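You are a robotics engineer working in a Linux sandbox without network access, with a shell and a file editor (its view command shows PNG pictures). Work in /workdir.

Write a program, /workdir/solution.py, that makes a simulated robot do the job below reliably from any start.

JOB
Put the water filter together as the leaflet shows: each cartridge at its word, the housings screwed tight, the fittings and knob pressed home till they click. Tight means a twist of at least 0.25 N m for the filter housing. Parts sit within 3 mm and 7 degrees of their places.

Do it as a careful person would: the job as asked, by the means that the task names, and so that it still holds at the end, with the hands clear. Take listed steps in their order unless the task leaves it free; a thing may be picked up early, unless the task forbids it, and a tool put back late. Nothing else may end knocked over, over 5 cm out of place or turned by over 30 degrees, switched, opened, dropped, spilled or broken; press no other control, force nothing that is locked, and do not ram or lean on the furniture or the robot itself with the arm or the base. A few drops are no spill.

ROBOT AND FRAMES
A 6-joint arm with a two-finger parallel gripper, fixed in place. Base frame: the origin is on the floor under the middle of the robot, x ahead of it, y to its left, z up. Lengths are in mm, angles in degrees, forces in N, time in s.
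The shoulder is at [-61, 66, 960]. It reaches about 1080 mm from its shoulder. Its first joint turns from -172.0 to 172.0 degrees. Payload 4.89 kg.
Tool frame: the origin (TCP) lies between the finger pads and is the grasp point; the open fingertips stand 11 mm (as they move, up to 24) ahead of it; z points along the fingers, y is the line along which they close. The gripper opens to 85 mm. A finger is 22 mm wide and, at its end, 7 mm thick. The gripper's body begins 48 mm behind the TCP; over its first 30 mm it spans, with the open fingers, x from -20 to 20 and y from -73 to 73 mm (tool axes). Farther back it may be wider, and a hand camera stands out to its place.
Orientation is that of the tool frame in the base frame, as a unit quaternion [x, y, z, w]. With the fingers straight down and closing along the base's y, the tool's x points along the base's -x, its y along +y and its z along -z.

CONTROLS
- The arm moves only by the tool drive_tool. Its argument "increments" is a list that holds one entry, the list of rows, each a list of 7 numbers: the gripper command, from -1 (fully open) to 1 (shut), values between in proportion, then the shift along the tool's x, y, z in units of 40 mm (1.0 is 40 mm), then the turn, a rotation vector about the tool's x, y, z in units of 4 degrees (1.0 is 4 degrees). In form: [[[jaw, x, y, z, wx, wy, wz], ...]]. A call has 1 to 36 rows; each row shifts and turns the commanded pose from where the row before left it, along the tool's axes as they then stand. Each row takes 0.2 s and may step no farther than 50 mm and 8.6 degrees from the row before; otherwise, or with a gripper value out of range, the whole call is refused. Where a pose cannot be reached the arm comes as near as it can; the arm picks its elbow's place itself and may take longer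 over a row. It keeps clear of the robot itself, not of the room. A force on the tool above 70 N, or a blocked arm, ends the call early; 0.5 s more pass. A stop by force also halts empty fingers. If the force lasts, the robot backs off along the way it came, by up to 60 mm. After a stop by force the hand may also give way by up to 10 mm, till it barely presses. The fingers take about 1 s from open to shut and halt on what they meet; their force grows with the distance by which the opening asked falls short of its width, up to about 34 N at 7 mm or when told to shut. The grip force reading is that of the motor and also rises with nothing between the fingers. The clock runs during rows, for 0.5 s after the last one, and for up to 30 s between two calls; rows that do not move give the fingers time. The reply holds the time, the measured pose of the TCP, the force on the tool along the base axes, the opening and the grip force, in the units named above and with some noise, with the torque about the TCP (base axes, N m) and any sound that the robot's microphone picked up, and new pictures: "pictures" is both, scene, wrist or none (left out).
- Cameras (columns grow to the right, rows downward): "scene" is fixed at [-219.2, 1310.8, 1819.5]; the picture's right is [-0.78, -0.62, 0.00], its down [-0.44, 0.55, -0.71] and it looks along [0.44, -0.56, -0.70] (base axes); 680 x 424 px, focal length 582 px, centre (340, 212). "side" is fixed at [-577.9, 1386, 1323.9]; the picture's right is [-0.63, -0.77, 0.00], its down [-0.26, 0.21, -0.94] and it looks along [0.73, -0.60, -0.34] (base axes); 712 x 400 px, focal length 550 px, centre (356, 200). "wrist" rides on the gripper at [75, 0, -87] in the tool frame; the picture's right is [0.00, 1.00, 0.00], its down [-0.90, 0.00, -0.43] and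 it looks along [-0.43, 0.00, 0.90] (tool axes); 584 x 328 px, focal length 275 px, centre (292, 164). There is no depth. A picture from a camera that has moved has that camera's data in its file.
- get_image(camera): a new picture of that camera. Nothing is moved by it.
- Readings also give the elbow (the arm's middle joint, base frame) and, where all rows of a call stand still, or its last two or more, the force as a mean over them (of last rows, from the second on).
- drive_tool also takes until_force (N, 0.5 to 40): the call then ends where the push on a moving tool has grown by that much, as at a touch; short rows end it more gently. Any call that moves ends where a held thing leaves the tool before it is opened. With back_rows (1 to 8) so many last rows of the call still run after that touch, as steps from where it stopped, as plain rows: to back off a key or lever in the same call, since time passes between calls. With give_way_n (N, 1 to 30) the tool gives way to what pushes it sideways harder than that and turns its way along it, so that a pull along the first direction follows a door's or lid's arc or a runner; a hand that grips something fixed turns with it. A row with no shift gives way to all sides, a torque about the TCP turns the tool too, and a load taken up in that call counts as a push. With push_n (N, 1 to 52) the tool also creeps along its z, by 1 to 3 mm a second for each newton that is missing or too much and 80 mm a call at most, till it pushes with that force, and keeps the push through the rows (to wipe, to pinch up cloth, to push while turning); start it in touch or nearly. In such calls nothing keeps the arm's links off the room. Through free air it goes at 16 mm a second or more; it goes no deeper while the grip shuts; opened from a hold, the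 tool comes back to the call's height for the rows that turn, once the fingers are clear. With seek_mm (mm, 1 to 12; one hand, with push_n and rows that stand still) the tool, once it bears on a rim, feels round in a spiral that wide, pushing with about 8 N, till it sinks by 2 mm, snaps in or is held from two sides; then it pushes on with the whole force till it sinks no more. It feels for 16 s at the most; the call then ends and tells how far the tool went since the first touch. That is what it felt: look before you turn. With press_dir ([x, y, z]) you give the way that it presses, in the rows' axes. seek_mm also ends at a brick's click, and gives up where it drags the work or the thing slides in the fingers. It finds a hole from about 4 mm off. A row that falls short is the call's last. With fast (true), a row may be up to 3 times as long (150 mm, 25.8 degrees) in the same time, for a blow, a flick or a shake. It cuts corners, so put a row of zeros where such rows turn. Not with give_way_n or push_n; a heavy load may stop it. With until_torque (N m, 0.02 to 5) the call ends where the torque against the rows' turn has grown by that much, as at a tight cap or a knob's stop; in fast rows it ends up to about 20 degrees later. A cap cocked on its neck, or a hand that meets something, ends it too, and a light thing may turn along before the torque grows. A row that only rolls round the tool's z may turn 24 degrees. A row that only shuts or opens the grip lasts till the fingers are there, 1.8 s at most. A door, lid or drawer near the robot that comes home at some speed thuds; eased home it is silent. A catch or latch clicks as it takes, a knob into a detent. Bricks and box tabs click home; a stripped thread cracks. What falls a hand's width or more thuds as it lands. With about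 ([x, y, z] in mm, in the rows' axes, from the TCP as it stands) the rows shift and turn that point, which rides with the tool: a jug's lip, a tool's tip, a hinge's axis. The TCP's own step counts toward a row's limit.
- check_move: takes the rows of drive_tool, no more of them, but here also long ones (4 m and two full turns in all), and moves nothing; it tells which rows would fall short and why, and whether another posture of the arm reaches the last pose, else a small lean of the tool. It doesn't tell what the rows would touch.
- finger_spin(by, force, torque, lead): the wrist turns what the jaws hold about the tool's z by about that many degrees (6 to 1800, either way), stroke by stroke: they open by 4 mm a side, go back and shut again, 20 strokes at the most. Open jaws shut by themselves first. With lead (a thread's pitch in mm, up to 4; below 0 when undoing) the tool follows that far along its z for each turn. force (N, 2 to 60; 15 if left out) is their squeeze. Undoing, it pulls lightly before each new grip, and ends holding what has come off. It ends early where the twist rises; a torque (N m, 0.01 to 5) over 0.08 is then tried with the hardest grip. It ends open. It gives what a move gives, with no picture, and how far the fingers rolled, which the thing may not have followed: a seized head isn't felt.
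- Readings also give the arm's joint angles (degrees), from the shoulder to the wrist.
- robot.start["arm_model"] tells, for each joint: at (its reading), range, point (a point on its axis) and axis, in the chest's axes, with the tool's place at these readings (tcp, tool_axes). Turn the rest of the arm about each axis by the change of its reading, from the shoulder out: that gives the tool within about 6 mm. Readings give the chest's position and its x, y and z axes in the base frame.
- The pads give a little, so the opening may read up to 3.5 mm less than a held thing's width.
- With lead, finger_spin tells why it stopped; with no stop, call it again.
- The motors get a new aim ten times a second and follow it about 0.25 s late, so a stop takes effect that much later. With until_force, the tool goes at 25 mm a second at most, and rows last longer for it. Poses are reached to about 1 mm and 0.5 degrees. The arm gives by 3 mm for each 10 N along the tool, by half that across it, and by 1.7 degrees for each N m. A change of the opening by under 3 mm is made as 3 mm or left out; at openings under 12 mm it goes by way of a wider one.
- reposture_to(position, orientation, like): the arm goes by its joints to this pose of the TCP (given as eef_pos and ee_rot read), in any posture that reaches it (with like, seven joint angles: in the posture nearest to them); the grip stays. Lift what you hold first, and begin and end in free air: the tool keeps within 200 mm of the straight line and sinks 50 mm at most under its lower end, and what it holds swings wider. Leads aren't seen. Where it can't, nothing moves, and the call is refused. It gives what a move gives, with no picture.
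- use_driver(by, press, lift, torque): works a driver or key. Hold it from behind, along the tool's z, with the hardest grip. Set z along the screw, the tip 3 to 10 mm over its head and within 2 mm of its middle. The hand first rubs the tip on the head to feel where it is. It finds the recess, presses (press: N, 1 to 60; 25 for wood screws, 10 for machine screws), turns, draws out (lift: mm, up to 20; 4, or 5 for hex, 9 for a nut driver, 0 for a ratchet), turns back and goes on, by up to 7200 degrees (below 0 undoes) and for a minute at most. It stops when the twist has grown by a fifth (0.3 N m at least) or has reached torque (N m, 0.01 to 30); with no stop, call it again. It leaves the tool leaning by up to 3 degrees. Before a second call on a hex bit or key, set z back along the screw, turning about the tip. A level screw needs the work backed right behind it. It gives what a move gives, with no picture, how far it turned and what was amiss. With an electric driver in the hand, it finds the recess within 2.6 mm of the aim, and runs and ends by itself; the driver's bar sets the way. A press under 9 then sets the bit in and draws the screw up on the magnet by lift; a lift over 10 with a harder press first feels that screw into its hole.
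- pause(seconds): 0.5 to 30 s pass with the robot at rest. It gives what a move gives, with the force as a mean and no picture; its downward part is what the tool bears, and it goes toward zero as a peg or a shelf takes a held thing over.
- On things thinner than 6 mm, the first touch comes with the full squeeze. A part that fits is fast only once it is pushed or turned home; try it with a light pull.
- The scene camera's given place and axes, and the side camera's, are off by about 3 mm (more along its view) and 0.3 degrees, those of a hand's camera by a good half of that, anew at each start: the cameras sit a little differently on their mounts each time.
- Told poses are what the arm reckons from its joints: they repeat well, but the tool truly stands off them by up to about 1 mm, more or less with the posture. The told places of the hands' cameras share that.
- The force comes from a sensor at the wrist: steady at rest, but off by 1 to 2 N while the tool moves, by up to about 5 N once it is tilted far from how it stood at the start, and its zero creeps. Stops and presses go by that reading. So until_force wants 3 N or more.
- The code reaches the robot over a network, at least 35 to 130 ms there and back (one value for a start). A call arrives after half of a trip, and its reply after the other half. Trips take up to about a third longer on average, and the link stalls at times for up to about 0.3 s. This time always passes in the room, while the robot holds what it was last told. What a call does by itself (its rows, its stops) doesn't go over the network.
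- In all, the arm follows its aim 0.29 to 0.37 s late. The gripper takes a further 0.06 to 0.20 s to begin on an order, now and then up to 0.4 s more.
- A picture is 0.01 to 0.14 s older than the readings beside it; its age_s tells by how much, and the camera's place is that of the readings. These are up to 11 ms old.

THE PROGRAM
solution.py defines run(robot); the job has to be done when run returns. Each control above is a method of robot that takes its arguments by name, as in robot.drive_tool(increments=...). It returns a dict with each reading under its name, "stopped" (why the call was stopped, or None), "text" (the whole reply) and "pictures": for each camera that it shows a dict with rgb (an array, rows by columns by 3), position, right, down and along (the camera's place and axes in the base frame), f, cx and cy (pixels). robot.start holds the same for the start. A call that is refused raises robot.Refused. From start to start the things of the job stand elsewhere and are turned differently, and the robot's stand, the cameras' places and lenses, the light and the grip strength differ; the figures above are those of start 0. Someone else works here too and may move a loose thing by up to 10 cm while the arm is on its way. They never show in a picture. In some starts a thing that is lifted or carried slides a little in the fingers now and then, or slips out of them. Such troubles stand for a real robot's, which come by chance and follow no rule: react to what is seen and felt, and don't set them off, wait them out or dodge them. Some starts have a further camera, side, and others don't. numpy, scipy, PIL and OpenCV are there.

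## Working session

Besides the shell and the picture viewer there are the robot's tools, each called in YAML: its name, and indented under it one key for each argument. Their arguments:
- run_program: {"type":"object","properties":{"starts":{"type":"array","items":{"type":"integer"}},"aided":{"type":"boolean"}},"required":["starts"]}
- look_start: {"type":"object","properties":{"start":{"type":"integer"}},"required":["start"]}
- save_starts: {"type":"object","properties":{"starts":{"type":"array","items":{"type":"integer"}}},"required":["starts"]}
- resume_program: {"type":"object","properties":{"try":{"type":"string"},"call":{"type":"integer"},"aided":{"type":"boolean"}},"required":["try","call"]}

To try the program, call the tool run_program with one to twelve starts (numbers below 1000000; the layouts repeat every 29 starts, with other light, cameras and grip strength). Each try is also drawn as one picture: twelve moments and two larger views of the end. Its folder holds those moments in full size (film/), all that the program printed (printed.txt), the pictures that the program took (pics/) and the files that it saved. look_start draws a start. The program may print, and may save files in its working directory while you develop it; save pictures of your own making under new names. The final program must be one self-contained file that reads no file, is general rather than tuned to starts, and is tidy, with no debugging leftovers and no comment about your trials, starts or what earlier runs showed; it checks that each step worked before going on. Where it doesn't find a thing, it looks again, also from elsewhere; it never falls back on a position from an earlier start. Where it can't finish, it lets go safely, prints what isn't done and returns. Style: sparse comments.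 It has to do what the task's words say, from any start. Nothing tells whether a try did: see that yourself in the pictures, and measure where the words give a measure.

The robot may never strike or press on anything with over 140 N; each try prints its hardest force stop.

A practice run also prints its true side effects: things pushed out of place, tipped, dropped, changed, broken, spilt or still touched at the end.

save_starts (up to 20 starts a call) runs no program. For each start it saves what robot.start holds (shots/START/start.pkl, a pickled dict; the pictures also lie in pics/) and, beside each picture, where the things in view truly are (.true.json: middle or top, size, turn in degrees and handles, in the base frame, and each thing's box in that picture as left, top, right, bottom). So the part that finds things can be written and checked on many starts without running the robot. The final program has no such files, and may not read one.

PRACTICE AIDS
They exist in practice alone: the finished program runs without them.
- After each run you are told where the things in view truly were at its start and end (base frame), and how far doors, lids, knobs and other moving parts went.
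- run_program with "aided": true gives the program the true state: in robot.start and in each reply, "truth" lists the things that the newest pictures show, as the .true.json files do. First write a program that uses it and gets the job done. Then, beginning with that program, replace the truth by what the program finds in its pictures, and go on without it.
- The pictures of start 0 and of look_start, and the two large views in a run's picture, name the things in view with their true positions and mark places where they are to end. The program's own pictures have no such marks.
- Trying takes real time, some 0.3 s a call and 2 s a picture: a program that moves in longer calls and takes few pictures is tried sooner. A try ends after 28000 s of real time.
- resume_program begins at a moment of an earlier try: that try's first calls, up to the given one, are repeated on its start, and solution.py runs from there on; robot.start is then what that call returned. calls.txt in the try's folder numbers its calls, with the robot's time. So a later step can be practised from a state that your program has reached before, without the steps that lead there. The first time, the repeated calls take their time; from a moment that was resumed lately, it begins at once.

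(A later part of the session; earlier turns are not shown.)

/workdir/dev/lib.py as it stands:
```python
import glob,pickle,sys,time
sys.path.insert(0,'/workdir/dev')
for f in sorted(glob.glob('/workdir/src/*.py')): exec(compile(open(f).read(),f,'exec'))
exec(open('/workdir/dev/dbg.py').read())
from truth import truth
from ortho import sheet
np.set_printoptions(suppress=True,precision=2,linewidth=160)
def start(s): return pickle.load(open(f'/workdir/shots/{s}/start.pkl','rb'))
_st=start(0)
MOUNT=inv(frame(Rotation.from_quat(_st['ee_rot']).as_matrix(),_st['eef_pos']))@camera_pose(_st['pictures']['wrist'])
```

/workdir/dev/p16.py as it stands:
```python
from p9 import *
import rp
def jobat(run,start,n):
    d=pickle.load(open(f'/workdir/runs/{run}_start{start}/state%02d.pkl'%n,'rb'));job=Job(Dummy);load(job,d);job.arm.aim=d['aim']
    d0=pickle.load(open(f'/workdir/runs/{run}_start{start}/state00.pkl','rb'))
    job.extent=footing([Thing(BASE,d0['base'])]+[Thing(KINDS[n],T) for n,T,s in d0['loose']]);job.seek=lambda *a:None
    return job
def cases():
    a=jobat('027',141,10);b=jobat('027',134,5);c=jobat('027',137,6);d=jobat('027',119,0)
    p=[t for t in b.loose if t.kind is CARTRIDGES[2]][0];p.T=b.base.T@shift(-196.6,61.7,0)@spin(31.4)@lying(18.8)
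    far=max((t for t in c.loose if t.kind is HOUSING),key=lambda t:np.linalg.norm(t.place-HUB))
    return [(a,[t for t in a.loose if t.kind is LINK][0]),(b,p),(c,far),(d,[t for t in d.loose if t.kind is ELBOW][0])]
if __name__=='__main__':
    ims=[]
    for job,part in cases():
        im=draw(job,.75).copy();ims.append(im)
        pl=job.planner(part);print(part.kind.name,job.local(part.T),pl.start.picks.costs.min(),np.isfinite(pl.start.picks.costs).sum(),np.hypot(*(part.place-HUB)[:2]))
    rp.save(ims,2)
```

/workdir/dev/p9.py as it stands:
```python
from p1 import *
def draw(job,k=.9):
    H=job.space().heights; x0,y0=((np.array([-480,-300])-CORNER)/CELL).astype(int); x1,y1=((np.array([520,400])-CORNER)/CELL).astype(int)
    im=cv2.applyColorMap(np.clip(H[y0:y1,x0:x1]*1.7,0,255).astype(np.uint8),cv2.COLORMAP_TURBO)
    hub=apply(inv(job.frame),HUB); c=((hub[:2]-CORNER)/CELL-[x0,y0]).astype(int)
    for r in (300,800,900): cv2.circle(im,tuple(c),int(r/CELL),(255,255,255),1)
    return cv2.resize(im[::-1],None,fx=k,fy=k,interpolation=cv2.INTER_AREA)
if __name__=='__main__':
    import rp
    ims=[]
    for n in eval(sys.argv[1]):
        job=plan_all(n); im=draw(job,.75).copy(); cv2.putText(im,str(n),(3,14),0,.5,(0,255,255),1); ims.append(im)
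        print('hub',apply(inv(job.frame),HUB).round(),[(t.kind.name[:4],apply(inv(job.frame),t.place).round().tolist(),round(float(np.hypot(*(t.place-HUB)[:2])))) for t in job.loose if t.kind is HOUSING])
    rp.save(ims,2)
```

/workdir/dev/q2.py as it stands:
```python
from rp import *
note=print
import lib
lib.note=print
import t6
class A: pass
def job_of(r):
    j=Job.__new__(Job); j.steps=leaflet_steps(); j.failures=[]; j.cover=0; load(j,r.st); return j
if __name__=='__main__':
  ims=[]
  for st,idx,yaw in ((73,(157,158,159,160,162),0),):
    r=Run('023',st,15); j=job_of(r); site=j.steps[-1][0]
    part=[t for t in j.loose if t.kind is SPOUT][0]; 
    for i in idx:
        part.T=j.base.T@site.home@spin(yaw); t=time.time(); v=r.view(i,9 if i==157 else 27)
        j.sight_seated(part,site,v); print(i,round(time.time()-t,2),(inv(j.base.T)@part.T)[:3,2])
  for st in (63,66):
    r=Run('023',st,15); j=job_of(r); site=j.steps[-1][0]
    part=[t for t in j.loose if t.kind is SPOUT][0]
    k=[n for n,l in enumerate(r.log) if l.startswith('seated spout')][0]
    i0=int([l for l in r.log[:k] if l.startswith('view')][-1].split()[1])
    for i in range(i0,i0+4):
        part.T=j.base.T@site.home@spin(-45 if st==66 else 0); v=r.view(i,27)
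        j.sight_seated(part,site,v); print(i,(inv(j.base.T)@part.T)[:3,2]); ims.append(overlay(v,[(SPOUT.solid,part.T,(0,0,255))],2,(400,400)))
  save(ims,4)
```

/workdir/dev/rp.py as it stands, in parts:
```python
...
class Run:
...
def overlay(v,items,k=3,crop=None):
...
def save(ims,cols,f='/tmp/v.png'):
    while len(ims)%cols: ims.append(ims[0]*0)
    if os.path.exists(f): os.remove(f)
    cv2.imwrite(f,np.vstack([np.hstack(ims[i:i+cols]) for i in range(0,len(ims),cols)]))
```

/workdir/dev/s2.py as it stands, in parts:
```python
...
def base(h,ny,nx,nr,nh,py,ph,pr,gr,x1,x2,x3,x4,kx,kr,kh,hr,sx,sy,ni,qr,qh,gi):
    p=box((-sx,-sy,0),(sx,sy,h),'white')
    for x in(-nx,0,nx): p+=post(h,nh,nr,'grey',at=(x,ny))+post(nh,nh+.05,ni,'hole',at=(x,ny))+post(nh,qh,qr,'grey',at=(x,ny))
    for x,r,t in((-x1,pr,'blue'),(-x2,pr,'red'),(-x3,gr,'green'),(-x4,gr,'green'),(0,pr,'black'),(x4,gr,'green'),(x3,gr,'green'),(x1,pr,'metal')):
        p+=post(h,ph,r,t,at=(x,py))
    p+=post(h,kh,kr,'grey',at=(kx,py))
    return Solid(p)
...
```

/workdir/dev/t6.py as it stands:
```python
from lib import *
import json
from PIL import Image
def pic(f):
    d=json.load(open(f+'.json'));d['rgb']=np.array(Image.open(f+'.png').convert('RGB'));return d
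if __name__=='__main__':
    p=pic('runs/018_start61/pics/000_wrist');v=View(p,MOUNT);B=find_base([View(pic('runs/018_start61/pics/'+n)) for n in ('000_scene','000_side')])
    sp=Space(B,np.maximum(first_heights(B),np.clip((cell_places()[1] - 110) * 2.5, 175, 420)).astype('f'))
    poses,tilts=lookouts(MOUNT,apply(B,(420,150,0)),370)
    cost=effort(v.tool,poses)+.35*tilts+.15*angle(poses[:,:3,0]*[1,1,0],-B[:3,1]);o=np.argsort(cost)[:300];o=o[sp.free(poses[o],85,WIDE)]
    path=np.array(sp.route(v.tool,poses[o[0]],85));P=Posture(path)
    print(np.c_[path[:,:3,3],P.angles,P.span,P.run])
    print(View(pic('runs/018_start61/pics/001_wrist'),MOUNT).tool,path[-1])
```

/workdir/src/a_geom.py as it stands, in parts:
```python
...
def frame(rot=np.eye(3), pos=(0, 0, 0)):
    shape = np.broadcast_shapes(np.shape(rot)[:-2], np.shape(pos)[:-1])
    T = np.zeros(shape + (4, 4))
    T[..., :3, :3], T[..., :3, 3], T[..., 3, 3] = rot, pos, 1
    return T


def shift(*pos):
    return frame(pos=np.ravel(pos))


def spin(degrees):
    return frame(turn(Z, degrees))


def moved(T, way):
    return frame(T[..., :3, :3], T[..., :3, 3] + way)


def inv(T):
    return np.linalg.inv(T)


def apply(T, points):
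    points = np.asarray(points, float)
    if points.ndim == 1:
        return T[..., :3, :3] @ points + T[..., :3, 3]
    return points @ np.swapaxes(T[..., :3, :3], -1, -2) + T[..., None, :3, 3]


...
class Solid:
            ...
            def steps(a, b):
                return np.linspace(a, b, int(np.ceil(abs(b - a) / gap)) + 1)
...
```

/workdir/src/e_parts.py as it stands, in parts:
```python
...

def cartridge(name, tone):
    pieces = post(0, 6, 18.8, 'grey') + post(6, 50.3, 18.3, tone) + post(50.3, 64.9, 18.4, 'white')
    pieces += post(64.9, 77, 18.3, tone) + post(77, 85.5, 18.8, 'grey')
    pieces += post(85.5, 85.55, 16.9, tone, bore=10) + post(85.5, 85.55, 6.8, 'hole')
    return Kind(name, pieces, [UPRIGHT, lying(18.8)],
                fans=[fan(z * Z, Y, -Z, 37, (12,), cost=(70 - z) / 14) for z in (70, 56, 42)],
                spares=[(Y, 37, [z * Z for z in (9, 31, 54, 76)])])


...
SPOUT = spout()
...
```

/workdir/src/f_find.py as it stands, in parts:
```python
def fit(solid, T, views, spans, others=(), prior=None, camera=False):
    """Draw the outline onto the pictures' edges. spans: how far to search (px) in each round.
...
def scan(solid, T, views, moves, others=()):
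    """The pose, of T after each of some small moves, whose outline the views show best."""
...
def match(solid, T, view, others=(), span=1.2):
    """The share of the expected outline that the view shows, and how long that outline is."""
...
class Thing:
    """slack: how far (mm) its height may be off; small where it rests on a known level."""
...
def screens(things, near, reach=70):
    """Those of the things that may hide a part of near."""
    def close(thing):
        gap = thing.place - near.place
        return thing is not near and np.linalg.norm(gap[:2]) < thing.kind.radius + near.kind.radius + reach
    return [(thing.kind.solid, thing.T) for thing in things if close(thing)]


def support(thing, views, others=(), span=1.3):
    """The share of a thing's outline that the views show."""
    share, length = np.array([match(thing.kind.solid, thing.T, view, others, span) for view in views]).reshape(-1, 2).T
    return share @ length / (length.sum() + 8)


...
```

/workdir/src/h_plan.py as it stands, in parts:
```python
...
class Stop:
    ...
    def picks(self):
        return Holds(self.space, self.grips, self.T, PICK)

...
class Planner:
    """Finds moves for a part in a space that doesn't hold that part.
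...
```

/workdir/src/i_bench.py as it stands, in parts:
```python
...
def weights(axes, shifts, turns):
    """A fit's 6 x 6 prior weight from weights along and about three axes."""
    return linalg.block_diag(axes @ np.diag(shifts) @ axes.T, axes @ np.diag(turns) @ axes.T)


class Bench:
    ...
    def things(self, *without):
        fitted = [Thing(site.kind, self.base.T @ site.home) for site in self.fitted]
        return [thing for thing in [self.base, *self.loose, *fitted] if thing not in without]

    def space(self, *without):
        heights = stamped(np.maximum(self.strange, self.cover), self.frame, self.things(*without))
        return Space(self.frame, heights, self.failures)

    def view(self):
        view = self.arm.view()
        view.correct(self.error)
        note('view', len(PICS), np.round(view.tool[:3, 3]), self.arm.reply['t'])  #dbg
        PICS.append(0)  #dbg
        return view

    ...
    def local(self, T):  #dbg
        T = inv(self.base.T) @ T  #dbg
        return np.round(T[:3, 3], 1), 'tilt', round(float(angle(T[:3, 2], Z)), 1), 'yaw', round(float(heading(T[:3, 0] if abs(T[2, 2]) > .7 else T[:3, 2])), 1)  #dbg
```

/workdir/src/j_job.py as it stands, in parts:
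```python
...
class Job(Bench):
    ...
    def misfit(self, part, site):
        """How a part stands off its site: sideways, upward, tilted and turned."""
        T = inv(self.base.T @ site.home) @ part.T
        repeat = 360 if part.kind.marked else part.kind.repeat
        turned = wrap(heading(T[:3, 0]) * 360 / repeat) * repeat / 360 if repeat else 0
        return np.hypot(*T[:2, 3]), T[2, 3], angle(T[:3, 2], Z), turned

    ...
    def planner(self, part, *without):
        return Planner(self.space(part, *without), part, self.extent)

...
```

```bash
cd /workdir/dev; cat > s1.py <<'E'
from q2 import *
r=Run('030',307,15); j=job_of(r); site=j.steps[-1][0]
views=[r.view(168,22),r.view(169,50),r.view(170,50)]
part=[t for t in j.loose if t.kind is SPOUT][0]
others=screens(j.things(part),Thing(SPOUT,j.base.T@site.home))
T0=j.base.T@site.home
def lean2(T,m):
    x, y = (a.ravel() for a in np.mgrid[-m:m+.1:.7, -m:m+.1:.7])
    leans = Rotation.from_rotvec(np.column_stack([x, y, 0 * x])[np.hypot(x, y) < m+.3], degrees=True).as_matrix()
    pivot = T @ shift(0, 0, 8)
    return (pivot @ frame(leans)[:, None] @ spin(np.arange(-2, 2.1)) @ inv(pivot)).reshape(-1, 4, 4)
firm = weights(np.eye(3), (40, 40, 40), (1e4, 1e4, 30))
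ims=[]
for m in (7,12.6):
  for up in (1,4):
    fits=[]
    for S in moved(T0,up*Z)@spin(np.arange(-16,17,4)):
        T=scan(SPOUT.solid,S,views,lean2(S,m),others)
        T=fit(SPOUT.solid,T,views,(3,2.5,2,1.5,1.5),others,(T,T[:3,3],firm))
        fits.append((support(Thing(SPOUT,T),views,others),T))
    print(m,up,[(round(s,2),*np.round(j.misfit(Thing(SPOUT,T),site)[2:],0)) for s,T in fits])
    s,T=max(fits,key=lambda o:o[0]); print(s,j.misfit(Thing(SPOUT,T),site),[round(match(SPOUT.solid,T,v,others)[0],2) for v in views])
    if up==1: ims+=[overlay(v,[(SPOUT.solid,T,(0,0,255))],3,(560,560)) for v in views]
save(ims,3)
E
OMP_NUM_THREADS=1 python3 s1.py 2>&1 | sed 's/np.float64//g'
```

```text
7 1 [((0.28), (7.0), (-16.0)), ((0.27), (7.0), (-16.0)), ((0.23), (6.0), (-9.0)), ((0.23), (7.0), (-1.0)), ((0.24), (7.0), (2.0)), ((0.25), (1.0), (4.0)), ((0.24), (6.0), (10.0)), ((0.24), (7.0), (11.0)), ((0.27), (7.0), (15.0))]
0.2781548587289254 ((0.9201068878544042), (1.0597975177729495), (6.759998109030692), (-15.813266675502945)) [0.22, 0.32, 0.27]
7 4 [((0.27), (6.0), (-17.0)), ((0.29), (7.0), (-13.0)), ((0.27), (7.0), (-11.0)), ((0.25), (7.0), (-8.0)), ((0.28), (2.0), (1.0)), ((0.29), (2.0), (1.0)), ((0.27), (5.0), (10.0)), ((0.25), (7.0), (14.0)), ((0.26), (7.0), (14.0))]
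0.28982747265519304 ((0.9352317411500637), (4.074539041345815), (7.0843350820920055), (-12.609971720439006)) [0.34, 0.3, 0.19]
12.6 1 [((0.34), (13.0), (-15.0)), ((0.38), (13.0), (-8.0)), ((0.4), (14.0), (-4.0)), ((0.42), (14.0), (-4.0)), ((0.28), (12.0), (3.0)), ((0.27), (11.0), (2.0)), ((0.36), (14.0), (13.0)), ((0.31), (13.0), (13.0)), ((0.26), (13.0), (15.0))]
0.4177627052409123 ((1.6165981074497329), (1.1950295225879017), (13.781220683336965), (-3.6142098272038083)) [0.31, 0.42, 0.48]
12.6 4 [((0.32), (12.0), (-12.0)), ((0.39), (13.0), (-6.0)), ((0.43), (14.0), (-3.0)), ((0.41), (14.0), (-3.0)), ((0.35), (13.0), (-3.0)), ((0.28), (11.0), (3.0)), ((0.31), (13.0), (9.0)), ((0.3), (12.0), (14.0)), ((0.29), (12.0), (14.0))]
0.42726777292272233 ((1.593748992788815), (4.23561233151986), (13.97271500282869), (-3.4554169276066204)) [0.33, 0.48, 0.39]
```

View /tmp/v.png

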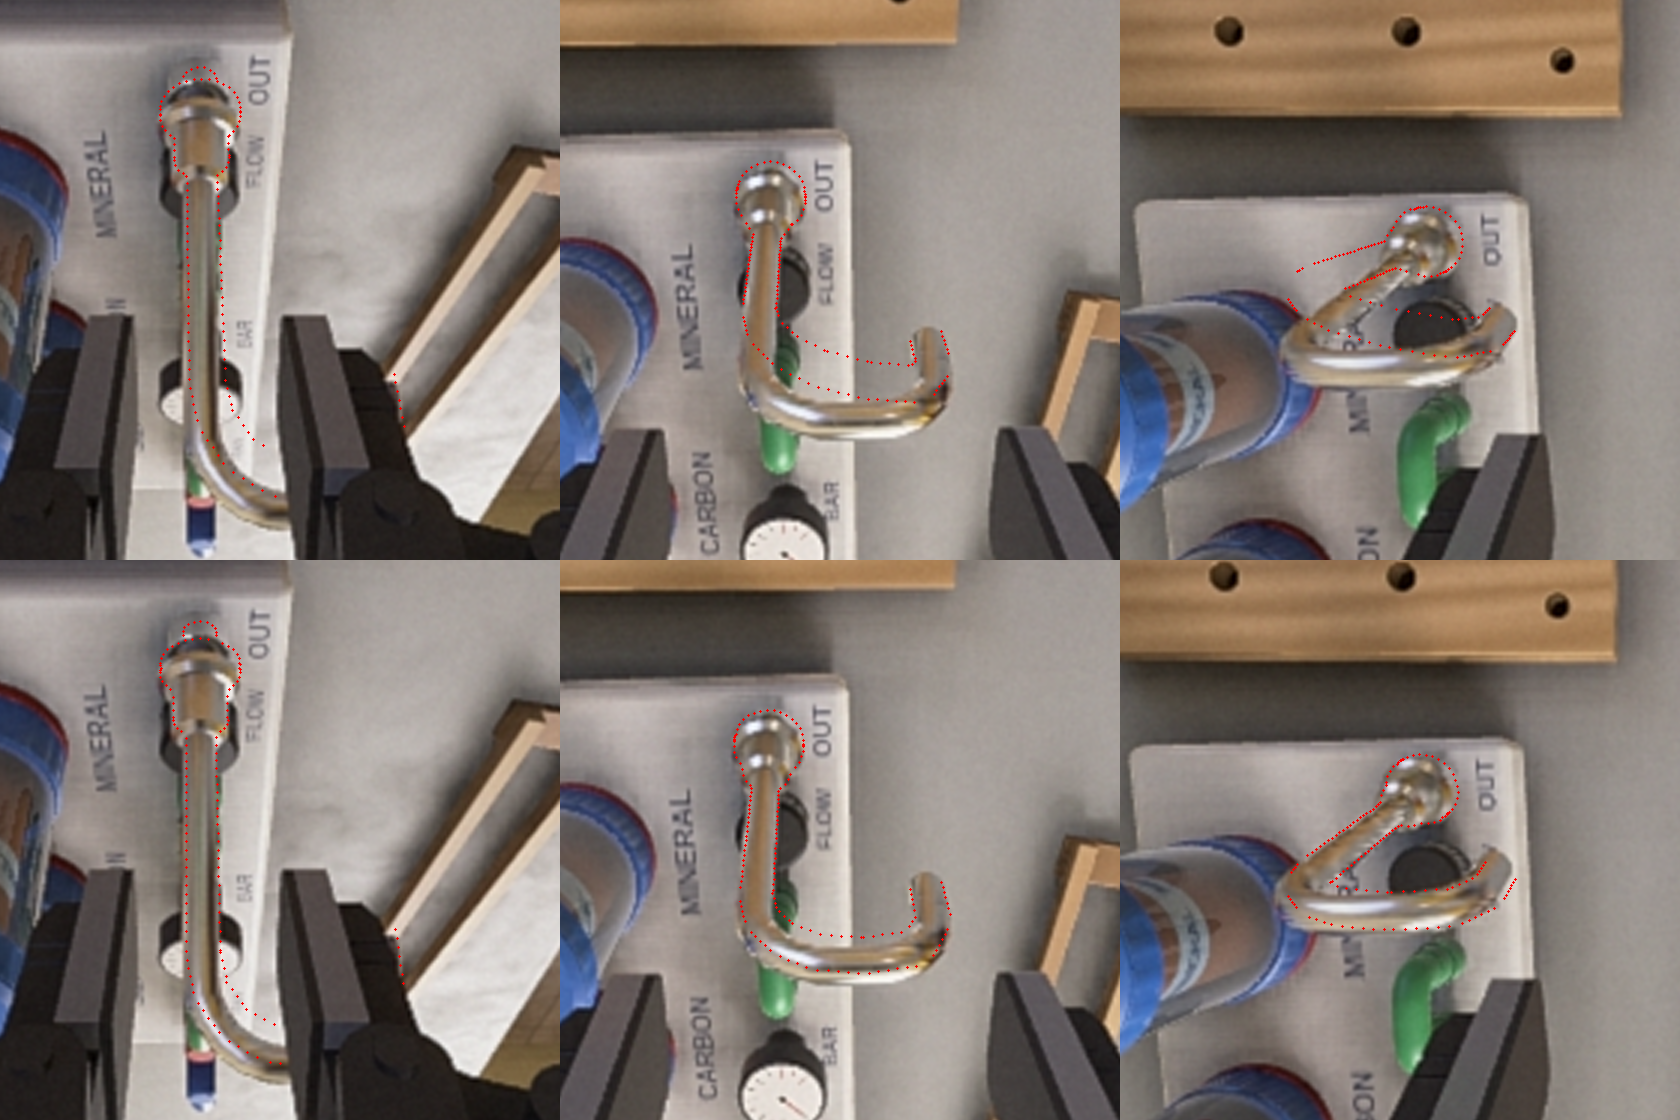

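```bash
cd /workdir/runs; for f in 02[3-9]_*/log.txt 030_*/log.txt; do awk -v f=${f%/*} '/^held/{h=$2} /^view/{v=$2} /^CARRY/{p=0} /^load.*SLID/{s=$0; gsub(/  +/," ",s); printf "\n%s v%s held %s %s", f,v,h,s; p=1; next} p&&/^(in |feel|seated|HITCH|confirm)/{printf " | %s %s %s", $1,$2,($1=="seated"||$1=="confirm")?$3:""; p++; if(p>3)p=0}' $f; done | sed 's/\[ /[/g; s/_start/ /; s/ cartridge//; s/load //; s/SLID//' | cut -c1-190; echo; grep -h "^load spout" 02[3-9]_*/log.txt 030_*/log.txt | wc -l
```

```text
026 63 v16 held 0.38 spout 0.34 [-0.2 0.1 -0.1][-0.1 0.1 -0.2] slid 0.64 [-0.2 -0.2 -7.8][-0.4 6.2 -0.5]  | confirm spout 0.52
027 130 v55 held 0.39 housing 0.2 [0.2 0.2 0.3][0. -0.7 0. ] slid 0.46 [-1.7 0.2 1. ][0.3 -2.9 -0.4]  | in -0.6  | seated housing 0.67 | seated housing 0.7
027 130 v81 held 0.48 link 0.17 [-0.1 -0. -0.1][0.3 0. -0.2] slid 0.3 [-0.8 0.2 5.2][-0.1 7.6 -0.8]  | feel 7.7  | feel 7.6  | feel 7.6 
027 130 v92 held 0.48 link 0.15 [-0.2 0. -0.1][0.2 -0. -0.4] slid 0.29 [1. 0. 3.7][1.6 8.1 -0.8]  | confirm link 0.06
027 132 v70 held 0.36 housing 0.5 [-0.2 -0. -0.2][0. 0. 0.] slid 0.75 [0.3 0. -3.4][0.2 -4.5 0.2]  | feel 8.9  | feel 8.1  | in 1.8 
027 133 v118 held 0.49 link 0.28 [0. 0.2 0. ][0.1 0. 0.5] slid 0.39 [1. 0.3 -3.1][-0.3 -3.9 3.1]  | feel 15.3  | feel 15.7  | feel 14.6 
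027 133 v191 held 0.54 knob 0.63 [0.1 0.2 0.1][-0.4 0.1 0.1] slid 0.85 [0.2 0.4 0.6][-0.7 0.3 0.2]  | feel 10.3  | in 3.1  | seated knob 0.6
028 203 v99 held 0.37 housing 0.56 [-0.4 -0.2 -0.2][0.1 -0.2 0.2] slid 0.71 [0. -0.6 -2.3][-0.1 1.1 -0.1]  | in 2.4  | seated housing 0.69 | seated housing 0.73
028 203 v124 held 0.59 housing 0.32 [-0.7 -0. -0.4][-0.2 -0.9 0.1] slid 0.67 [-2.6 0.1 2.5][-0.2 -4.8 0.2]  | confirm housing 0.6
028 203 v357 held 0.45 housing 0.54 [-0.1 0.1 -0.2][-0.4 -0.2 -0.2] slid 0.9 [-1.2 -0.4 -2.2][-0.3 -8. -0.2]  | feel 77.7  | feel 77.8  | feel 78.1 
028 203 v368 held 0.45 housing 0.48 [-0.2 0. -0.4][-0.2 -0.3 -0.1] slid 0.87 [1.4 -0.3 -2.7][-0.9 0. -0.5]  | confirm housing 0.51
028 203 v373 held 0.42 housing 0.45 [0.3 -0.1 0.2][-0.6 -0.1 -0.4] slid 0.75 [0.4 -0.4 -2.7][-1.3 -4.7 -0.8]  | feel 78.1  | feel 78.0  | feel 78.0 
028 203 v384 held 0.42 housing 0.49 [-0.3 0. -0.4][0.1 -0.3 0.1] slid 0.85 [1. -0.4 -2.6][-1.3 -2.7 -0.8] 
028 203 v429 held 0.46 housing 0.54 [-0.1 -0. -0.5][0. 0.1 0. ] slid 0.8 [4.6 -0.1 -1.2][-0.8 7.9 -0.5]  | feel 79.4  | feel 79.2  | feel 79.0 
028 203 v440 held 0.46 housing 0.62 [0.1 -0.1 -0.5][-0.1 0.1 -0.1] slid 0.88 [4.7 0. -1.3][-1.2 7.7 -0.8] 
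028 204 v165 held 0.41 seal 0.54 [-0.7 -0.1 -0.5][-0.1 0.3 -0. ] slid 0.83 [-1.2 0.4 -1.3][0.4 8.5 -0. ]  | feel 23.9  | feel 24.0  | feel 23.2 
028 204 v176 held 0.41 seal 0.63 [-0.9 0.1 -0.6][2.4 0.3 0. ] slid 0.87 [-0.3 1.2 -4. ][2.7 6.3 -0.1]  | confirm seal 0.85
028 204 v181 held 0.4 seal 0.54 [-0.9 -0.1 -0.6][0.4 0.3 -0. ] slid 0.78 [-1.3 0.6 -1.5][0.7 9.7 -0.1]  | feel 23.8  | feel 24.4  | feel 24.0 
028 204 v192 held 0.4 seal 0.52 [-0.8 0.1 -0.6][2.2 0.2 -0. ] slid 0.86 [-1.1 0.8 -3. ][2.6 4.5 -0.1]  | confirm seal 0.85
028 207 v112 held 0.69 seal 0.22 [-0.5 0.3 -0.4][-0.9 0.1 -0. ] slid 0.48 [-0.3 -0.5 -5.3][-0.9 0.1 -0. ] 
028 207 v113 held 0.69 seal 0.24 [-0.8 0.1 -0.5][-0.6 0.1 0. ] slid 0.61 [-0.6 -1.2 -6.9][-3.1 1.7 0. ] 
028 207 v162 held 0.65 seal 0.58 [-0.6 -0.4 -0.4][-1.8 0.1 -0. ] slid 0.8 [2. -1.7 -6.8][-3.2 -8.1 -0.2] 
028 210 v133 held 0.66 link 0.33 [-0.1 -0. -0.1][0.5 -0. -0.6] slid 0.47 [1.3 -0.1 -3.1][0.9 10. -1.6]  | feel 12.6  | feel 11.3  | feel 11.3 
028 212 v219 held 0.54 knob 0.57 [-0. 0.1 0. ][-0.3 0.1 0.1] slid 0.81 [0.1 0.3 0.5][-0.8 0.3 0.2]  | feel 9.1  | in -0.1  | seated knob 0.53
028 231 v130 held 0.54 housing 0.37 [1.1 0.1 0.8][-0.1 0.2 -0. ] slid 0.61 [-1.4 -0. 8.2][-0.5 0.9 0. ]  | in -1.7  | seated housing 0.6 | seated housing 0.59
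029 207 v80 held 0.15 seal 0.05 [0.1 -0.1 0. ][0. -0. -0.] slid 0.53 [-0.5 1. -13.6][1.6 3.1 -0.5]  | confirm seal 0.31
030 304 v172 held 0.24 knob 0.21 [-0.9 0. -0.7][-0.1 -0.1 0.1] slid 0.3 [-1.8 -0. -1.3][-0.1 0.1 0.1]  | confirm knob 0.32
030 307 v167 held 0.5 spout 0.53 [0.4 0.1 0.2][-0.2 0. -0. ] slid 0.67 [6.7 0.1 2.5][-0.2 -16. 0.1]  | in 5.1  | seated spout 0.27 | seated spout 0.56
030 311 v107 held 0.36 housing 0.38 [-0.1 0. -0.1][0. 0.2 -0. ] slid 0.51 [0.1 0.1 3.4][0. 1.5 -0. ]  | in -2.3  | seated housing 0.52 | seated housing 0.65
030 311 v191 held 0.48 knob 0.54 [0.1 0.2 0.1][-0.4 0.1 0.1] slid 0.8 [0. 0.4 1.1][-0.9 0.2 0.3]  | feel 9.1  | in -0.3  | seated knob 0.66
030 317 v109 held 0.39 housing 0.42 [-0.2 -0.1 -0.3][-0.1 0.4 0.2] slid 0.61 [0.3 0. 3.5][-0. 1. 0.1]  | in -2.6  | seated housing 0.52 | seated housing 0.73

83
```

```bash
cd /workdir/runs; for f in 02[4-9]_*/log.txt 030_*/log.txt; do awk -v f=${f%/*} '/^CARRY spout/{s=1} s&&/^in /{o=o" in "$2} /^seated spout/{$1=$2="";o=o" |"$0} END{if(o)print f,o}' $f; done | sed 's/\[ /[/g; s/_start/ /; s/  */ /g' | cut -c1-170; echo; for f in 02[3-9]_*/log.txt 030_*/log.txt; do awk -v f=${f%/*} '/^insert/{k=$2; a=$(NF-1)","$NF; n++; if(n==1)h=""} /^feel/{if(n==1)h=h" "$2} /^in /{ if(n>1)print f,k,"tries",n,"at",a,"first:",h; else ok++; n=0} /^HITCH/{if(n)print f,k,"tries",n,$2,"first:",h; n=0} END{print "OK",ok}' $f; done | awk '/^OK/{s+=$2;next}{print} END{print "first try:",s}' | sed 's/_start/ /'
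```

```text
025 63 in 4.3 | 0.48 132 [0.9 1.1 7. 105. ] | 0.53 83 [0.7 1. 5.9 93.2] | 0.56 64 [0.6 1. 4.1 90.5] | 0.57 67 [0.8 1. 5.2 90.7] | 0.49 76 [0.7 1. 5.7 81.4] | 0.65 69 [1. 
025 66 in 3.7 | 0.47 147 [0.9 1.1 6.9 -40. ] | 0.66 76 [0.8 1. 5.7 -41.9] | 0.7 66 [0.8 1. 5.5 -39.9] | 0.56 79 [0.7 1. 5.6 -45.1] | 0.64 75 [0.6 1. 4.2 -37.2] | 0.6 64 [
025 68 in 1.2 | 0.43 139 [0.9 1.1 7.2 51.3] | 0.31 78 [0.9 1. 6.6 65.7] | 0.51 69 [0.6 1. 4.2 53.8] | 0.5 68 [0.9 1. 6.1 49.5] | 0.29 63 [0.1 1. 1. 59.3] | 0.5 76 [0.6 1.
025 73 in 1.4 | 0.61 154 [0.8 1. 6. 8.7] | 0.52 132 [0.6 1. 5.7 0.4] | 0.44 84 [0.5 1. 4. -8.1] | 0.53 137 [0. 1. 0.7 11.9] | 0.59 142 [0. 1. 0.8 11.7] | 0.67 61 [0.3 1.2
025 81 in 1.2 | 0.56 114 [0.9 1. 7.1 10.7] | 0.54 115 [0.8 1.1 7. 21.8] | 0.41 82 [0.6 1. 3.5 8.7] | 0.6 146 [0.9 1.1 7. 5.1] | 0.51 66 [0.8 1. 6. -10.1] | 0.61 144 [0.2 
025 84 in 0.7 | 0.52 152 [0.8 1. 5.7 9.6] | 0.47 128 [0.3 1. 2.9 -2.7] | 0.46 77 [0.5 1. 3.7 10.7]
026 63 in 2.4 | 0.49 3 [0.9 1.1 6.9 69.4] in 0.1 | 0.6 3 [0.1 1. 0.4 1.1]
026 66 in 1.8 | 0.49 3 [0.8 1.1 5.7 -43.5] in 0.9 | 0.61 3 [0.1 1. 0.6 0. ]
026 68 in 0.8 | 0.53 3 [0.9 1.1 6.5 46.4] in 0.7 | 0.54 3 [0.2 1. 1. 0.2]
026 69 in 0.2 | 0.51 3 [0.7 1.2 6. -2.8] | 0.52 1 [0.2 1. 0.8 -8.3] | 0.46 1 [0.1 1. 0.2 -0.6] | 0.56 3 [0.1 0.9 0.6 6.7]
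026 73 in 0.9 | 0.57 3 [0.8 1.1 6.8 46.9] in 0.5 | 0.63 3 [0.8 1.1 6.2 -4.7] | 0.47 1 [0.3 1. 2.1 -10.3] | 0.59 1 [0.7 1.3 3.6 6.6] | 0.58 1 [0.7 1.2 3.7 0.1] | 0.57 1 [0
026 81 in 1.0 | 0.58 3 [0. 0.9 0.6 -0. ]
026 84 in 0.8 | 0.55 3 [0.8 1.1 6.5 8.8] | 0.56 1 [0.9 1.3 5.5 9.2] | 0.57 1 [0.1 1. 2.1 -1.1] | 0.66 1 [0.3 1.2 1.4 -0. ] | 0.54 3 [0.1 1. 0.7 -1.1]
027 130 in 4.6 in 0.6 | 0.5 3 [0.9 1.1 6. -1.9] | 0.53 3 [0.1 0.9 1. -0.2]
027 132 in 4.2 | 0.56 3 [0.1 1. 0.4 8.6]
027 133 in 3.1 in 1.5 | 0.55 3 [0.9 1.1 6.1 14.6] | 0.57 3 [0.1 0.9 0.1 -2.3]
027 135 in 1.4 | 0.45 3 [0. 1. 0.3 0.5]
028 212 in 2.2 | 0.58 3 [0.9 1.2 6.1 53.7] in 0.1 | 0.53 3 [0.9 1.1 5.6 1.4] | 0.53 3 [0.1 0.9 0.6 -0.2]
030 293 in 2.0 | 0.52 3 [0.7 1.1 6.2 44. ] in 0.1 | 0.67 3 [0.8 1.1 5.7 -3.1] | 0.54 3 [0.1 0.9 0.1 0.7]
030 307 in 4.8 in 5.1 | 0.27 3 [0.9 1. 6.6 -15.9] | 0.56 3 [0.1 1. 0.6 12.6]
030 308 in 1.9 | 0.55 3 [0.9 1.1 6. 6.7] | 0.54 3 [0.1 0.8 0.2 -0. ]
030 315 in 2.7 | 0.56 3 [0.8 1.2 5.5 45.7] in 0.3 | 0.6 3 [0.8 1.1 6. 2.1] | 0.57 3 [0.1 0.9 0. 1. ]
030 317 in 15.5 in 14.2 in 14.1 in 0.1 in 0.2 in 0.2 in -2.6 in -0.1 in -0.7 in 0.1 in 0.9 in 1.3 in 1.5 in 0.7 in 0.5 in -0.1 in 0.8 | 0.58 3 [0.8 1.1 7.1 88.3] in -0.1 

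027 130 link tries 11 at 0,0 first:  7.7 7.6 7.6
027 132 housing tries 2 at 3,0 first:  8.9
027 133 link tries 11 at 0,0 first:  12.1
027 135 housing tries 5 at 0,-2.8 first:  5.3
027 135 elbow tries 3 at -3,0 first:  11.8
028 204 seal tries 83 at -3,0 first:  22.6
028 209 elbow tries 6 at 0,0 first:  9.3
028 210 link tries 11 at 0,0 first:  11.7
028 212 spout tries 11 at 0,0 first:  15.8
028 224 link tries 2 at 3,0 first:  9.5
030 293 elbow tries 5 at 0,-2.8 first:  11.3
030 304 elbow tries 10 blocked first:  8.5
030 311 stopper tries 3 at -3,0 first:  10.3
030 315 housing tries 4 no first:  6.2
first try: 309
```

```bash
cd /workdir/dev; grep -n "spout" ../runs/030_start311/log.txt | cut -c1-200 | head -20; awk '/^DONE knob/{f=1} f' ../runs/030_start311/log.txt | grep -v "^view" | cut -c1-200 | head -20; cat ../src/h_plan.py
```

```text
26:admit spout 0.54 False (array([ 180.1, -269.5,    5.9]), 'tilt', 92.8, 'yaw', 75.9)
95:admit spout 0.53 False (array([ 180.4, -269.2,    4.3]), 'tilt', 91.2, 'yaw', 75.9)
DONE knob 1045.7
checkpoint 15 1045.7
REVIEW
shares [('rack', 0.42)]
REVIEW
shares [('rack', 0.42)]


# ---------------------------------------------------------------- planning grips

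PICK = ((TIGHT, 7, 9), (SNUG, 12, 3), (ROOMY, 18, 0))
PLACE = ((TIGHT, 6, 6), (SNUG, 6, 2), (ROOMY, 6, 0))
FLOOR, STOPOVER, ROLLS = 1.2, 4, 3


def strain(poses):
    """A cost for tool poses that are tilted or near the end of the arm's range."""
    posture = Posture(poses)
    _, _, yaw, roll = np.abs(posture.angles.T)
    return ((angle(poses[:, :3, 2], -Z) / 45) ** 2 + (roll / 150) ** 4 + (yaw / 55) ** 4
            + np.maximum(posture.span - 765, 0) / 10)


class Holds:
    """For each grip on a thing at pose T: the best tool pose, how far the jaws open there, and the cost.

    tiers: margins, spare opening and the cost of having no more room than that, the tightest first.
    """

    def __init__(self, space, grips, T, tiers):
        poses = T @ grips.turns[:, None] @ grips.poses
        tilt, slope = angle(poses[..., :3, 2], -Z), np.abs(90 - angle(poses[..., :3, 1], Z))
        live = (tilt < 78) & (slope < 39)
        live[live] = space.headroom(poses[live], BODY.skin(60), 0) > 5
        for back in (0, 66):
            live[live] = space.reaches(backed(poses[live], back))
        retreats = [backed(poses, back) for back in (0, 18, 40)]
        cost, gape = np.full(live.shape, np.inf), np.zeros(live.shape)
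        for width in np.unique(grips.widths):
            ok = live & (grips.widths == width)
            for margins, spare, dislike in tiers:
                ok = space.fits(poses, ok, width, margins, FLOOR)
                for retreat in retreats:
                    ok = space.fits(retreat, ok, width + spare, margins, FLOOR)
                cost[ok], gape[ok] = dislike, width + spare
        ok = np.isfinite(cost)
        cost[ok] += strain(poses[ok]) + slope[ok] / 6 + space.disfavour(poses[ok])
        best = cost.argmin(0), np.arange(cost.shape[1])
        self.poses, self.gapes, self.costs = poses[best], gape[best], cost[best]


class Stop:
    """A pose at which a part can be put down or taken up; with a site, in that site."""

    def __init__(self, planner, T, site=None):
        self.space, self.kind, self.grips = planner.space, planner.kind, planner.grips
        self.T, self.seated = T, site is not None
        self.drop, self.hover = (site.drop, site.mouth + 14) if site else (planner.drop, 15 + planner.drop)

    def picks(self):
        return Holds(self.space, self.grips, self.T, PICK)

    def places(self):
        return Holds(self.space, self.grips, moved(self.T, self.drop * Z), PLACE)


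class Move:
    """Taking a part at one stop, with the tool at hold in the part's frame, and bringing it to target."""

    def __init__(self, start, end, index):
        pick, place = start.picks.poses[index], moved(end.places.poses[index], -end.drop * Z)
        self.hold, self.gape, self.width = inv(start.T) @ pick, start.picks.gapes[index], start.grips.widths[index]
        self.target, self.seated = place @ inv(self.hold), end.seated
        self.firm = start.grips.costs[index] < 9
        load = apply(inv(self.hold), start.kind.solid.skin(7))
        self.passable = start.space.way(pick, moved(place, end.hover * Z), self.width, load) is not None


def standoff(kind, hold, width):
    """How far back from a grip the fingertips are clear of the thing."""
    return np.clip(tip_reach(width) - apply(inv(hold), kind.points)[:, 2].min() + 12, 30, 65)


class Planner:
    """Finds moves for a part in a space that doesn't hold that part.

    extent: points that mark out the bench. drop: from how high over the bench the part may be let go.
    """

    def __init__(self, space, part, extent, grips=None, drop=0):
        self.space, self.part, self.extent, self.kind, self.drop = space, part, extent, part.kind, drop
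        self.grips = grips or part.kind.grips
        self.start = Stop(self, part.T)

    def grippable(self):
        return np.isfinite(self.start.picks.costs).any()

    def cheapest(self, goal, stops=()):
        """The cost and the first move of the cheapest chain of moves to the goal, by way of any of the stops."""
        starts, ends = [self.start, *stops], [goal, *stops]
        for _ in range(8):
            legs = (np.array([stop.picks.costs for stop in starts])[:, None] + self.grips.costs
                    + np.array([stop.places.costs for stop in ends]))
            costs, onward = legs.min(-1), np.r_[0, np.full(len(stops), np.inf)]
            for _ in range(2):
                onward[1:] = (costs[1:] + onward).min(1) + STOPOVER
            here, chain = 0, []
            while np.isfinite((costs[0] + onward).min()) and all(move.passable for move in chain):
                there = (costs[here] + onward).argmin()
                index = legs[here, there].argmin()
                chain.append(Move(starts[here], ends[there], index))
                if not chain[-1].passable:
                    ends[there].places.costs[index] = np.inf
                elif there == 0:
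                    chain[0].cost, chain[0].legs = (costs[0] + onward).min(), len(chain)  #dbg
                    return (costs[0] + onward).min(), chain[0]
                here = there
            if not chain:
                break
        return np.inf, None

    def bench_stops(self):
        """For one free spot after another, the poses in which the part could be laid down there."""
        kind, lays = self.kind, []
        for rest in kind.rests[:3]:
            if rest[2, 2] > -.9 and apply(rest, kind.points)[:, 2].min() < 2:
                turns = spin(np.arange(0, 360 if abs(rest[2, 2]) < .9 or kind.repeat else 1, 45))
                lays += [*(turns @ moved(rest, -apply(rest, kind.middle) * [1, 1, 0]))]
        for x, y in free_spots(self.space, kind, self.extent):
            poses = self.space.bench @ shift(x, y, 0) @ np.array(lays)
            stops = [Stop(self, T) for T in poses if self.space.headroom(T, kind.points, 12) > -2]
            yield [stop for stop in stops if np.isfinite(stop.places.costs).any()]

    def aside(self):
        """A move to free bench."""
        for stops in self.bench_stops() if self.grippable() else ():
            stops.sort(key=lambda stop: (self.start.picks.costs + self.grips.costs + stop.places.costs).min())
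            for stop in stops[:2]:
                if move := self.cheapest(stop)[1]:
                    return move
        return None

    def home(self, site, base):
        """The first move on the part's way to a site. A keyed part may stop in the site turned another way."""
        if not self.grippable():
            return None
        goal = Stop(self, base @ site.home, site)
        head = self.kind.points[self.kind.points[:, 2] > 17]
        turned = [Stop(self, T, site) for T in goal.T @ spin(np.arange(45, 360, 45))
                  if self.kind.repeat == 360 and self.space.headroom(T, head, 4) > 2]
        stops, move, enough = [], None, 12 + self.start.picks.costs.min()
        for more in itertools.chain([[], turned], self.bench_stops()):
            stops += more
            cost, move = self.cheapest(goal, stops)
            if cost < enough:
                break
            enough += 4
        return move

    def rescue(self):
        """A move to free bench, if need be with one of the spare grips."""
        if move := self.aside():
            return move
        kind, options = self.kind, []
        turns = spin(np.arange(0, 360, kind.repeat or (5 if kind.radius > 40 else 15)))
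        for close, width, centres in kind.spares:
            for centre in centres:
                grips = nips(np.array(centre), close, width)
                costs = Holds(self.space, Grips(grips, turns), self.part.T, PICK).costs
                options += [(cost + grip[2], grip) for cost, grip in zip(costs, grips) if np.isfinite(cost)]
        options.sort(key=lambda option: option[0])
        options = options[:30] + options[30::len(options) // 120 + 1]
        grips = [grip for _, grip in options if takes(kind.solid, *grip[:2])]
        for drop in (0, 7) if grips else ():
            if move := Planner(self.space, self.part, self.extent, Grips(grips, turns), drop).aside():
                return move
        return None

    def roll(self):
        """For a round part on its side: a pose of the shut fingertips on it, and how far one stroke rolls it."""
        T, kind = self.part.T, self.kind
        if kind.repeat or abs(T[2, 2]) > .3:
            return None
        radius = kind.points[:, 0].max()
        places = apply(T, np.outer((1, .6, 1.4, .25, 1.75), kind.middle)) + .93 * radius * Z
        tips = [G for tilt in (0, 20, 35, 40, 45, 50, 60) for G in spin(np.arange(0, 360, 15)) @ fingertip(tilt)]
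        options = []
        for way in np.outer((.4, -.4), radius * unit(np.cross(T[:3, 2], Z))):
            poses = np.array([moved(G, place - way) for place in places for G in tips])
            costs = strain(poses) + self.space.disfavour(poses) + np.repeat((0, 1, 1, 3, 3), len(tips))
            for step in range(ROLLS + 2):
                costs[~self.space.free(moved(poses, step * way), 0, SNUG, FLOOR)] = np.inf
            costs[~self.space.reaches(backed(poses, 60))] = np.inf
            end = moved(T, ROLLS * way)
            if np.isfinite(costs.min()) and self.space.headroom(moved(T, 1.5 * way), kind.points, 0) > -2:
                later = min(Holds(self.space, kind.grips, end, PICK).costs.min(), 40)
                later += np.linalg.norm(end[:3, 3] - HUB) / 20
                options.append((costs.min() + later, poses[costs.argmin()], way))
        return min(options, key=lambda option: option[0])[1:] if options else None


def fingertip(tilt):
    """The tool pose that sets the shut fingertips on the origin; tilted, with their lower edge."""
    return frame(turn(Y, tilt) @ DOWN) @ shift(11 * np.sign(tilt), 0, -tip_reach(0))


def free_spots(space, kind, extent):
    """Places within the extent with room for a kind, those that the arm reaches best first."""
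    x, y = cell_places(8)
    room = ndimage.distance_transform_edt(space.heights[4::8, 4::8] < 1) * 8 * CELL
    places = apply(space.bench, np.stack([x, y, 0 * x], -1))
    score = np.minimum(room, kind.radius + 50) - np.abs(np.linalg.norm((places - HUB)[..., :2], axis=-1) - 600) / 8
    score[(within(extent, space.bench, x, y) < kind.radius * .6) | (room < kind.radius * .5 + 14)] = -np.inf
    for _ in range(7):
        best = np.unravel_index(score.argmax(), score.shape)
        if np.isfinite(score[best]):
            yield x[best], y[best]
            score[np.hypot(x - x[best], y - y[best]) < 60] = -np.inf
```

```bash
cd /workdir/dev; cat ../src/b_hand.py; cat > s2.py <<'E'
from p16 import *
j=jobat('030',311,15)
p=[t for t in j.loose if t.kind is SPOUT][0]
print(j.local(p.T), (inv(j.base.T)@p.T).round(2), p.slack)
pl=j.planner(p); c=pl.start.picks.costs; print(np.isfinite(c).sum(), c.min())
print(apply(inv(j.base.T)@p.T,SPOUT.points).min(0),apply(inv(j.base.T)@p.T,SPOUT.points).max(0))
for up in (.5,1,2,4):
    q=Thing(SPOUT,moved(p.T,up*Z)); pl=Planner(j.space(p),q,j.extent); c=pl.start.picks.costs; print(up,np.isfinite(c).sum(), c.min())
r=rp.Run('030',311,15)
i=[k for k,l in enumerate(r.log) if l.startswith('admit spout')]
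vs=[int(l.split()[1]) for l in r.log[i[1]-2:i[1]]]
ims=[rp.overlay(r.view(v,50),[(SPOUT.solid,p.T,(0,0,255))],3,(800,600)) for v in vs]
rp.save(ims,2)
E
OMP_NUM_THREADS=1 python3 s2.py
```

```text
# ---------------------------------------------------------------- the hand

def tip_reach(width):
    """How far the fingertips stand ahead of the TCP."""
    return np.sqrt(57.5 ** 2 - (width / 2 - 5.5) ** 2) - 33


def bar(a, b, half_x, half_thick):
    a, b = np.array([0., *a]), np.array([0., *b])
    z = unit(b - a)
    return box((-half_x, -half_thick, 0), (half_x, half_thick, np.linalg.norm(b - a)), 'hand',
               frame(np.column_stack([X, np.cross(z, X), z]), a), edges=False)


@functools.cache
def finger_pieces(width):
    y, z = width / 2, tip_reach(width)
    pieces = []
    for s in (-1, 1):
        pieces += box((-11, s * y, z - 37.5), (11, s * (y + 7.5), z), 'hand')
        pieces += box((-8, s * y, z - 37.5), (8, s * (y + 12), z - 6), 'hand', edges=False)
        pieces += bar((s * (y + 7), z - 36), (s * (y + 7), z - 50), 15, 7)
        pieces += bar((s * (y + 7), z - 44), (s * (y + 25), z - 50), 14, 7)
        pieces += bar((s * (y + 25), z - 44), (s * (57 + width / 9), -62 - width / 4.5), 15, 7)
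        pieces += bar((s * (y + 7), z - 44), (s * 13, -75), 19.5, 7)
    return pieces


BODY = Solid(box((-20, -36, -100), (20, 36, -48), 'hand') + post(-200, -88, 39, 'hand')
             + post(-290, -200, 45, 'hand') + box((-55, -19, -120), (-20, 19, -80), 'hand')
             + box((-15, -20, -28), (15, 20, 2), 'hand', frame(turn(Y, -25.5), (75, 0, -87)))
             + box((38, -8, -125), (75, 8, -100), 'hand'), pitch=50)


@functools.cache
def fingers(width):
    return Solid(finger_pieces(width))


@functools.cache
def hand_points(width):
    """Points on the pads, on the knuckles and on the body."""
    pieces = finger_pieces(width)
    return (Solid(pieces[:2] + pieces[6:8], 50).skin(5.5), Solid(pieces[2:6] + pieces[8:], 50).skin(14),
            BODY.skin(19))


TILTS = (0, 15, 30, 38, 45, 52, 60, 70, 80, 90, 105, 120, 135, 150)
BOTH_WAYS = TILTS + tuple(-tilt for tilt in TILTS[1:])
STEEP = (0, 15, -15, 30, -30, 45, -45)


def fan(centre, close, along, width, depths=(), dips=(), tilts=TILTS, cost=0):
    """Grips on a line of contact that runs along a direction, tilted from it about the closing axis.

    The pads take the centre of that line at one of depths behind their ends, or reach over it
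    with a corner by one of dips.
    """
    grips = []
    for tilt, side in itertools.product(tilts, (1, -1)):
        y, z = side * close, turn(close, tilt) @ along
        R = np.column_stack([np.cross(y, z), y, z])
        u, _, w = along @ R
        spots = [(0, depth, depth) for depth in depths]
        for dip in dips if abs(u) > .4 else ():
            x = max(0, 11 - dip / (2 * abs(w) + 1e-9))
            spots.append((-np.sign(u * w) * x, (dip - abs(w) * (11 - x)) / abs(u), dip))
        grips += [(frame(R, centre - R @ (x, 0, tip_reach(width) - depth)), width, cost + 14 / bite)
                  for x, depth, bite in spots]
    return grips


def nips(centre, close, width):
    """Grips from all round that take a point with the very end or a corner of the pads."""
    grips = []
    for tilt, y in itertools.product(range(0, 360, 15), (close, -close)):
        z = turn(close, tilt) @ across(close)[0]
        R = np.column_stack([np.cross(y, z), y, z])
        grips += [(frame(R, centre - R @ (x, 0, tip_reach(width) - depth)), width, 24 / depth + abs(x) / 4)
                  for x in (-8, 0, 8) for depth in (2.5, 4, 6)]
    return grips


def takes(solid, G, width):
    """Whether the open hand can come to grip G on a solid, and close, without meeting other parts of it."""
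    low, high = solid.skin(4).min(0) - 4, solid.skin(4).max(0) + 4
    for opening, backs, margin in ((width + 4, [0], 0), (width + 18, [0, 12, 28, 50], .8)):
        for points, least in zip(hand_points(round(opening)), (margin, 2, 4)):
            points = apply(G @ frame(pos=-np.outer(backs, Z)), points).reshape(-1, 3)
            points = points[np.all((points > low) & (points < high), 1)]
            if len(points) and solid.distance(points).min() < least:
                return False
    return True


class Grips:
    """Tool poses in a thing's frame, the widths they close to and their costs. Each holds at any of the turns."""

    def __init__(self, grips, turns):
        self.turns = turns
        self.poses, self.widths, self.costs = (np.array(column) for column in zip(*grips))
(array([ 178.1, -267.8,    4.3]), 'tilt', 91.2, 'yaw', 76.5) [[   0.04    0.97    0.23  178.12]
 [   0.01   -0.23    0.97 -267.78]
 [   1.     -0.04   -0.02    4.27]
 [   0.      0.      0.      1.  ]] 0.2
0 inf
[ 152.8  -268.95   -7.74] [ 206.03 -138.69   15.71]
0.5 8 0.8151501638826935
1 17 0.3801982435106316
2 51 0.37706514227428817
4 127 0.2450279488851327
```

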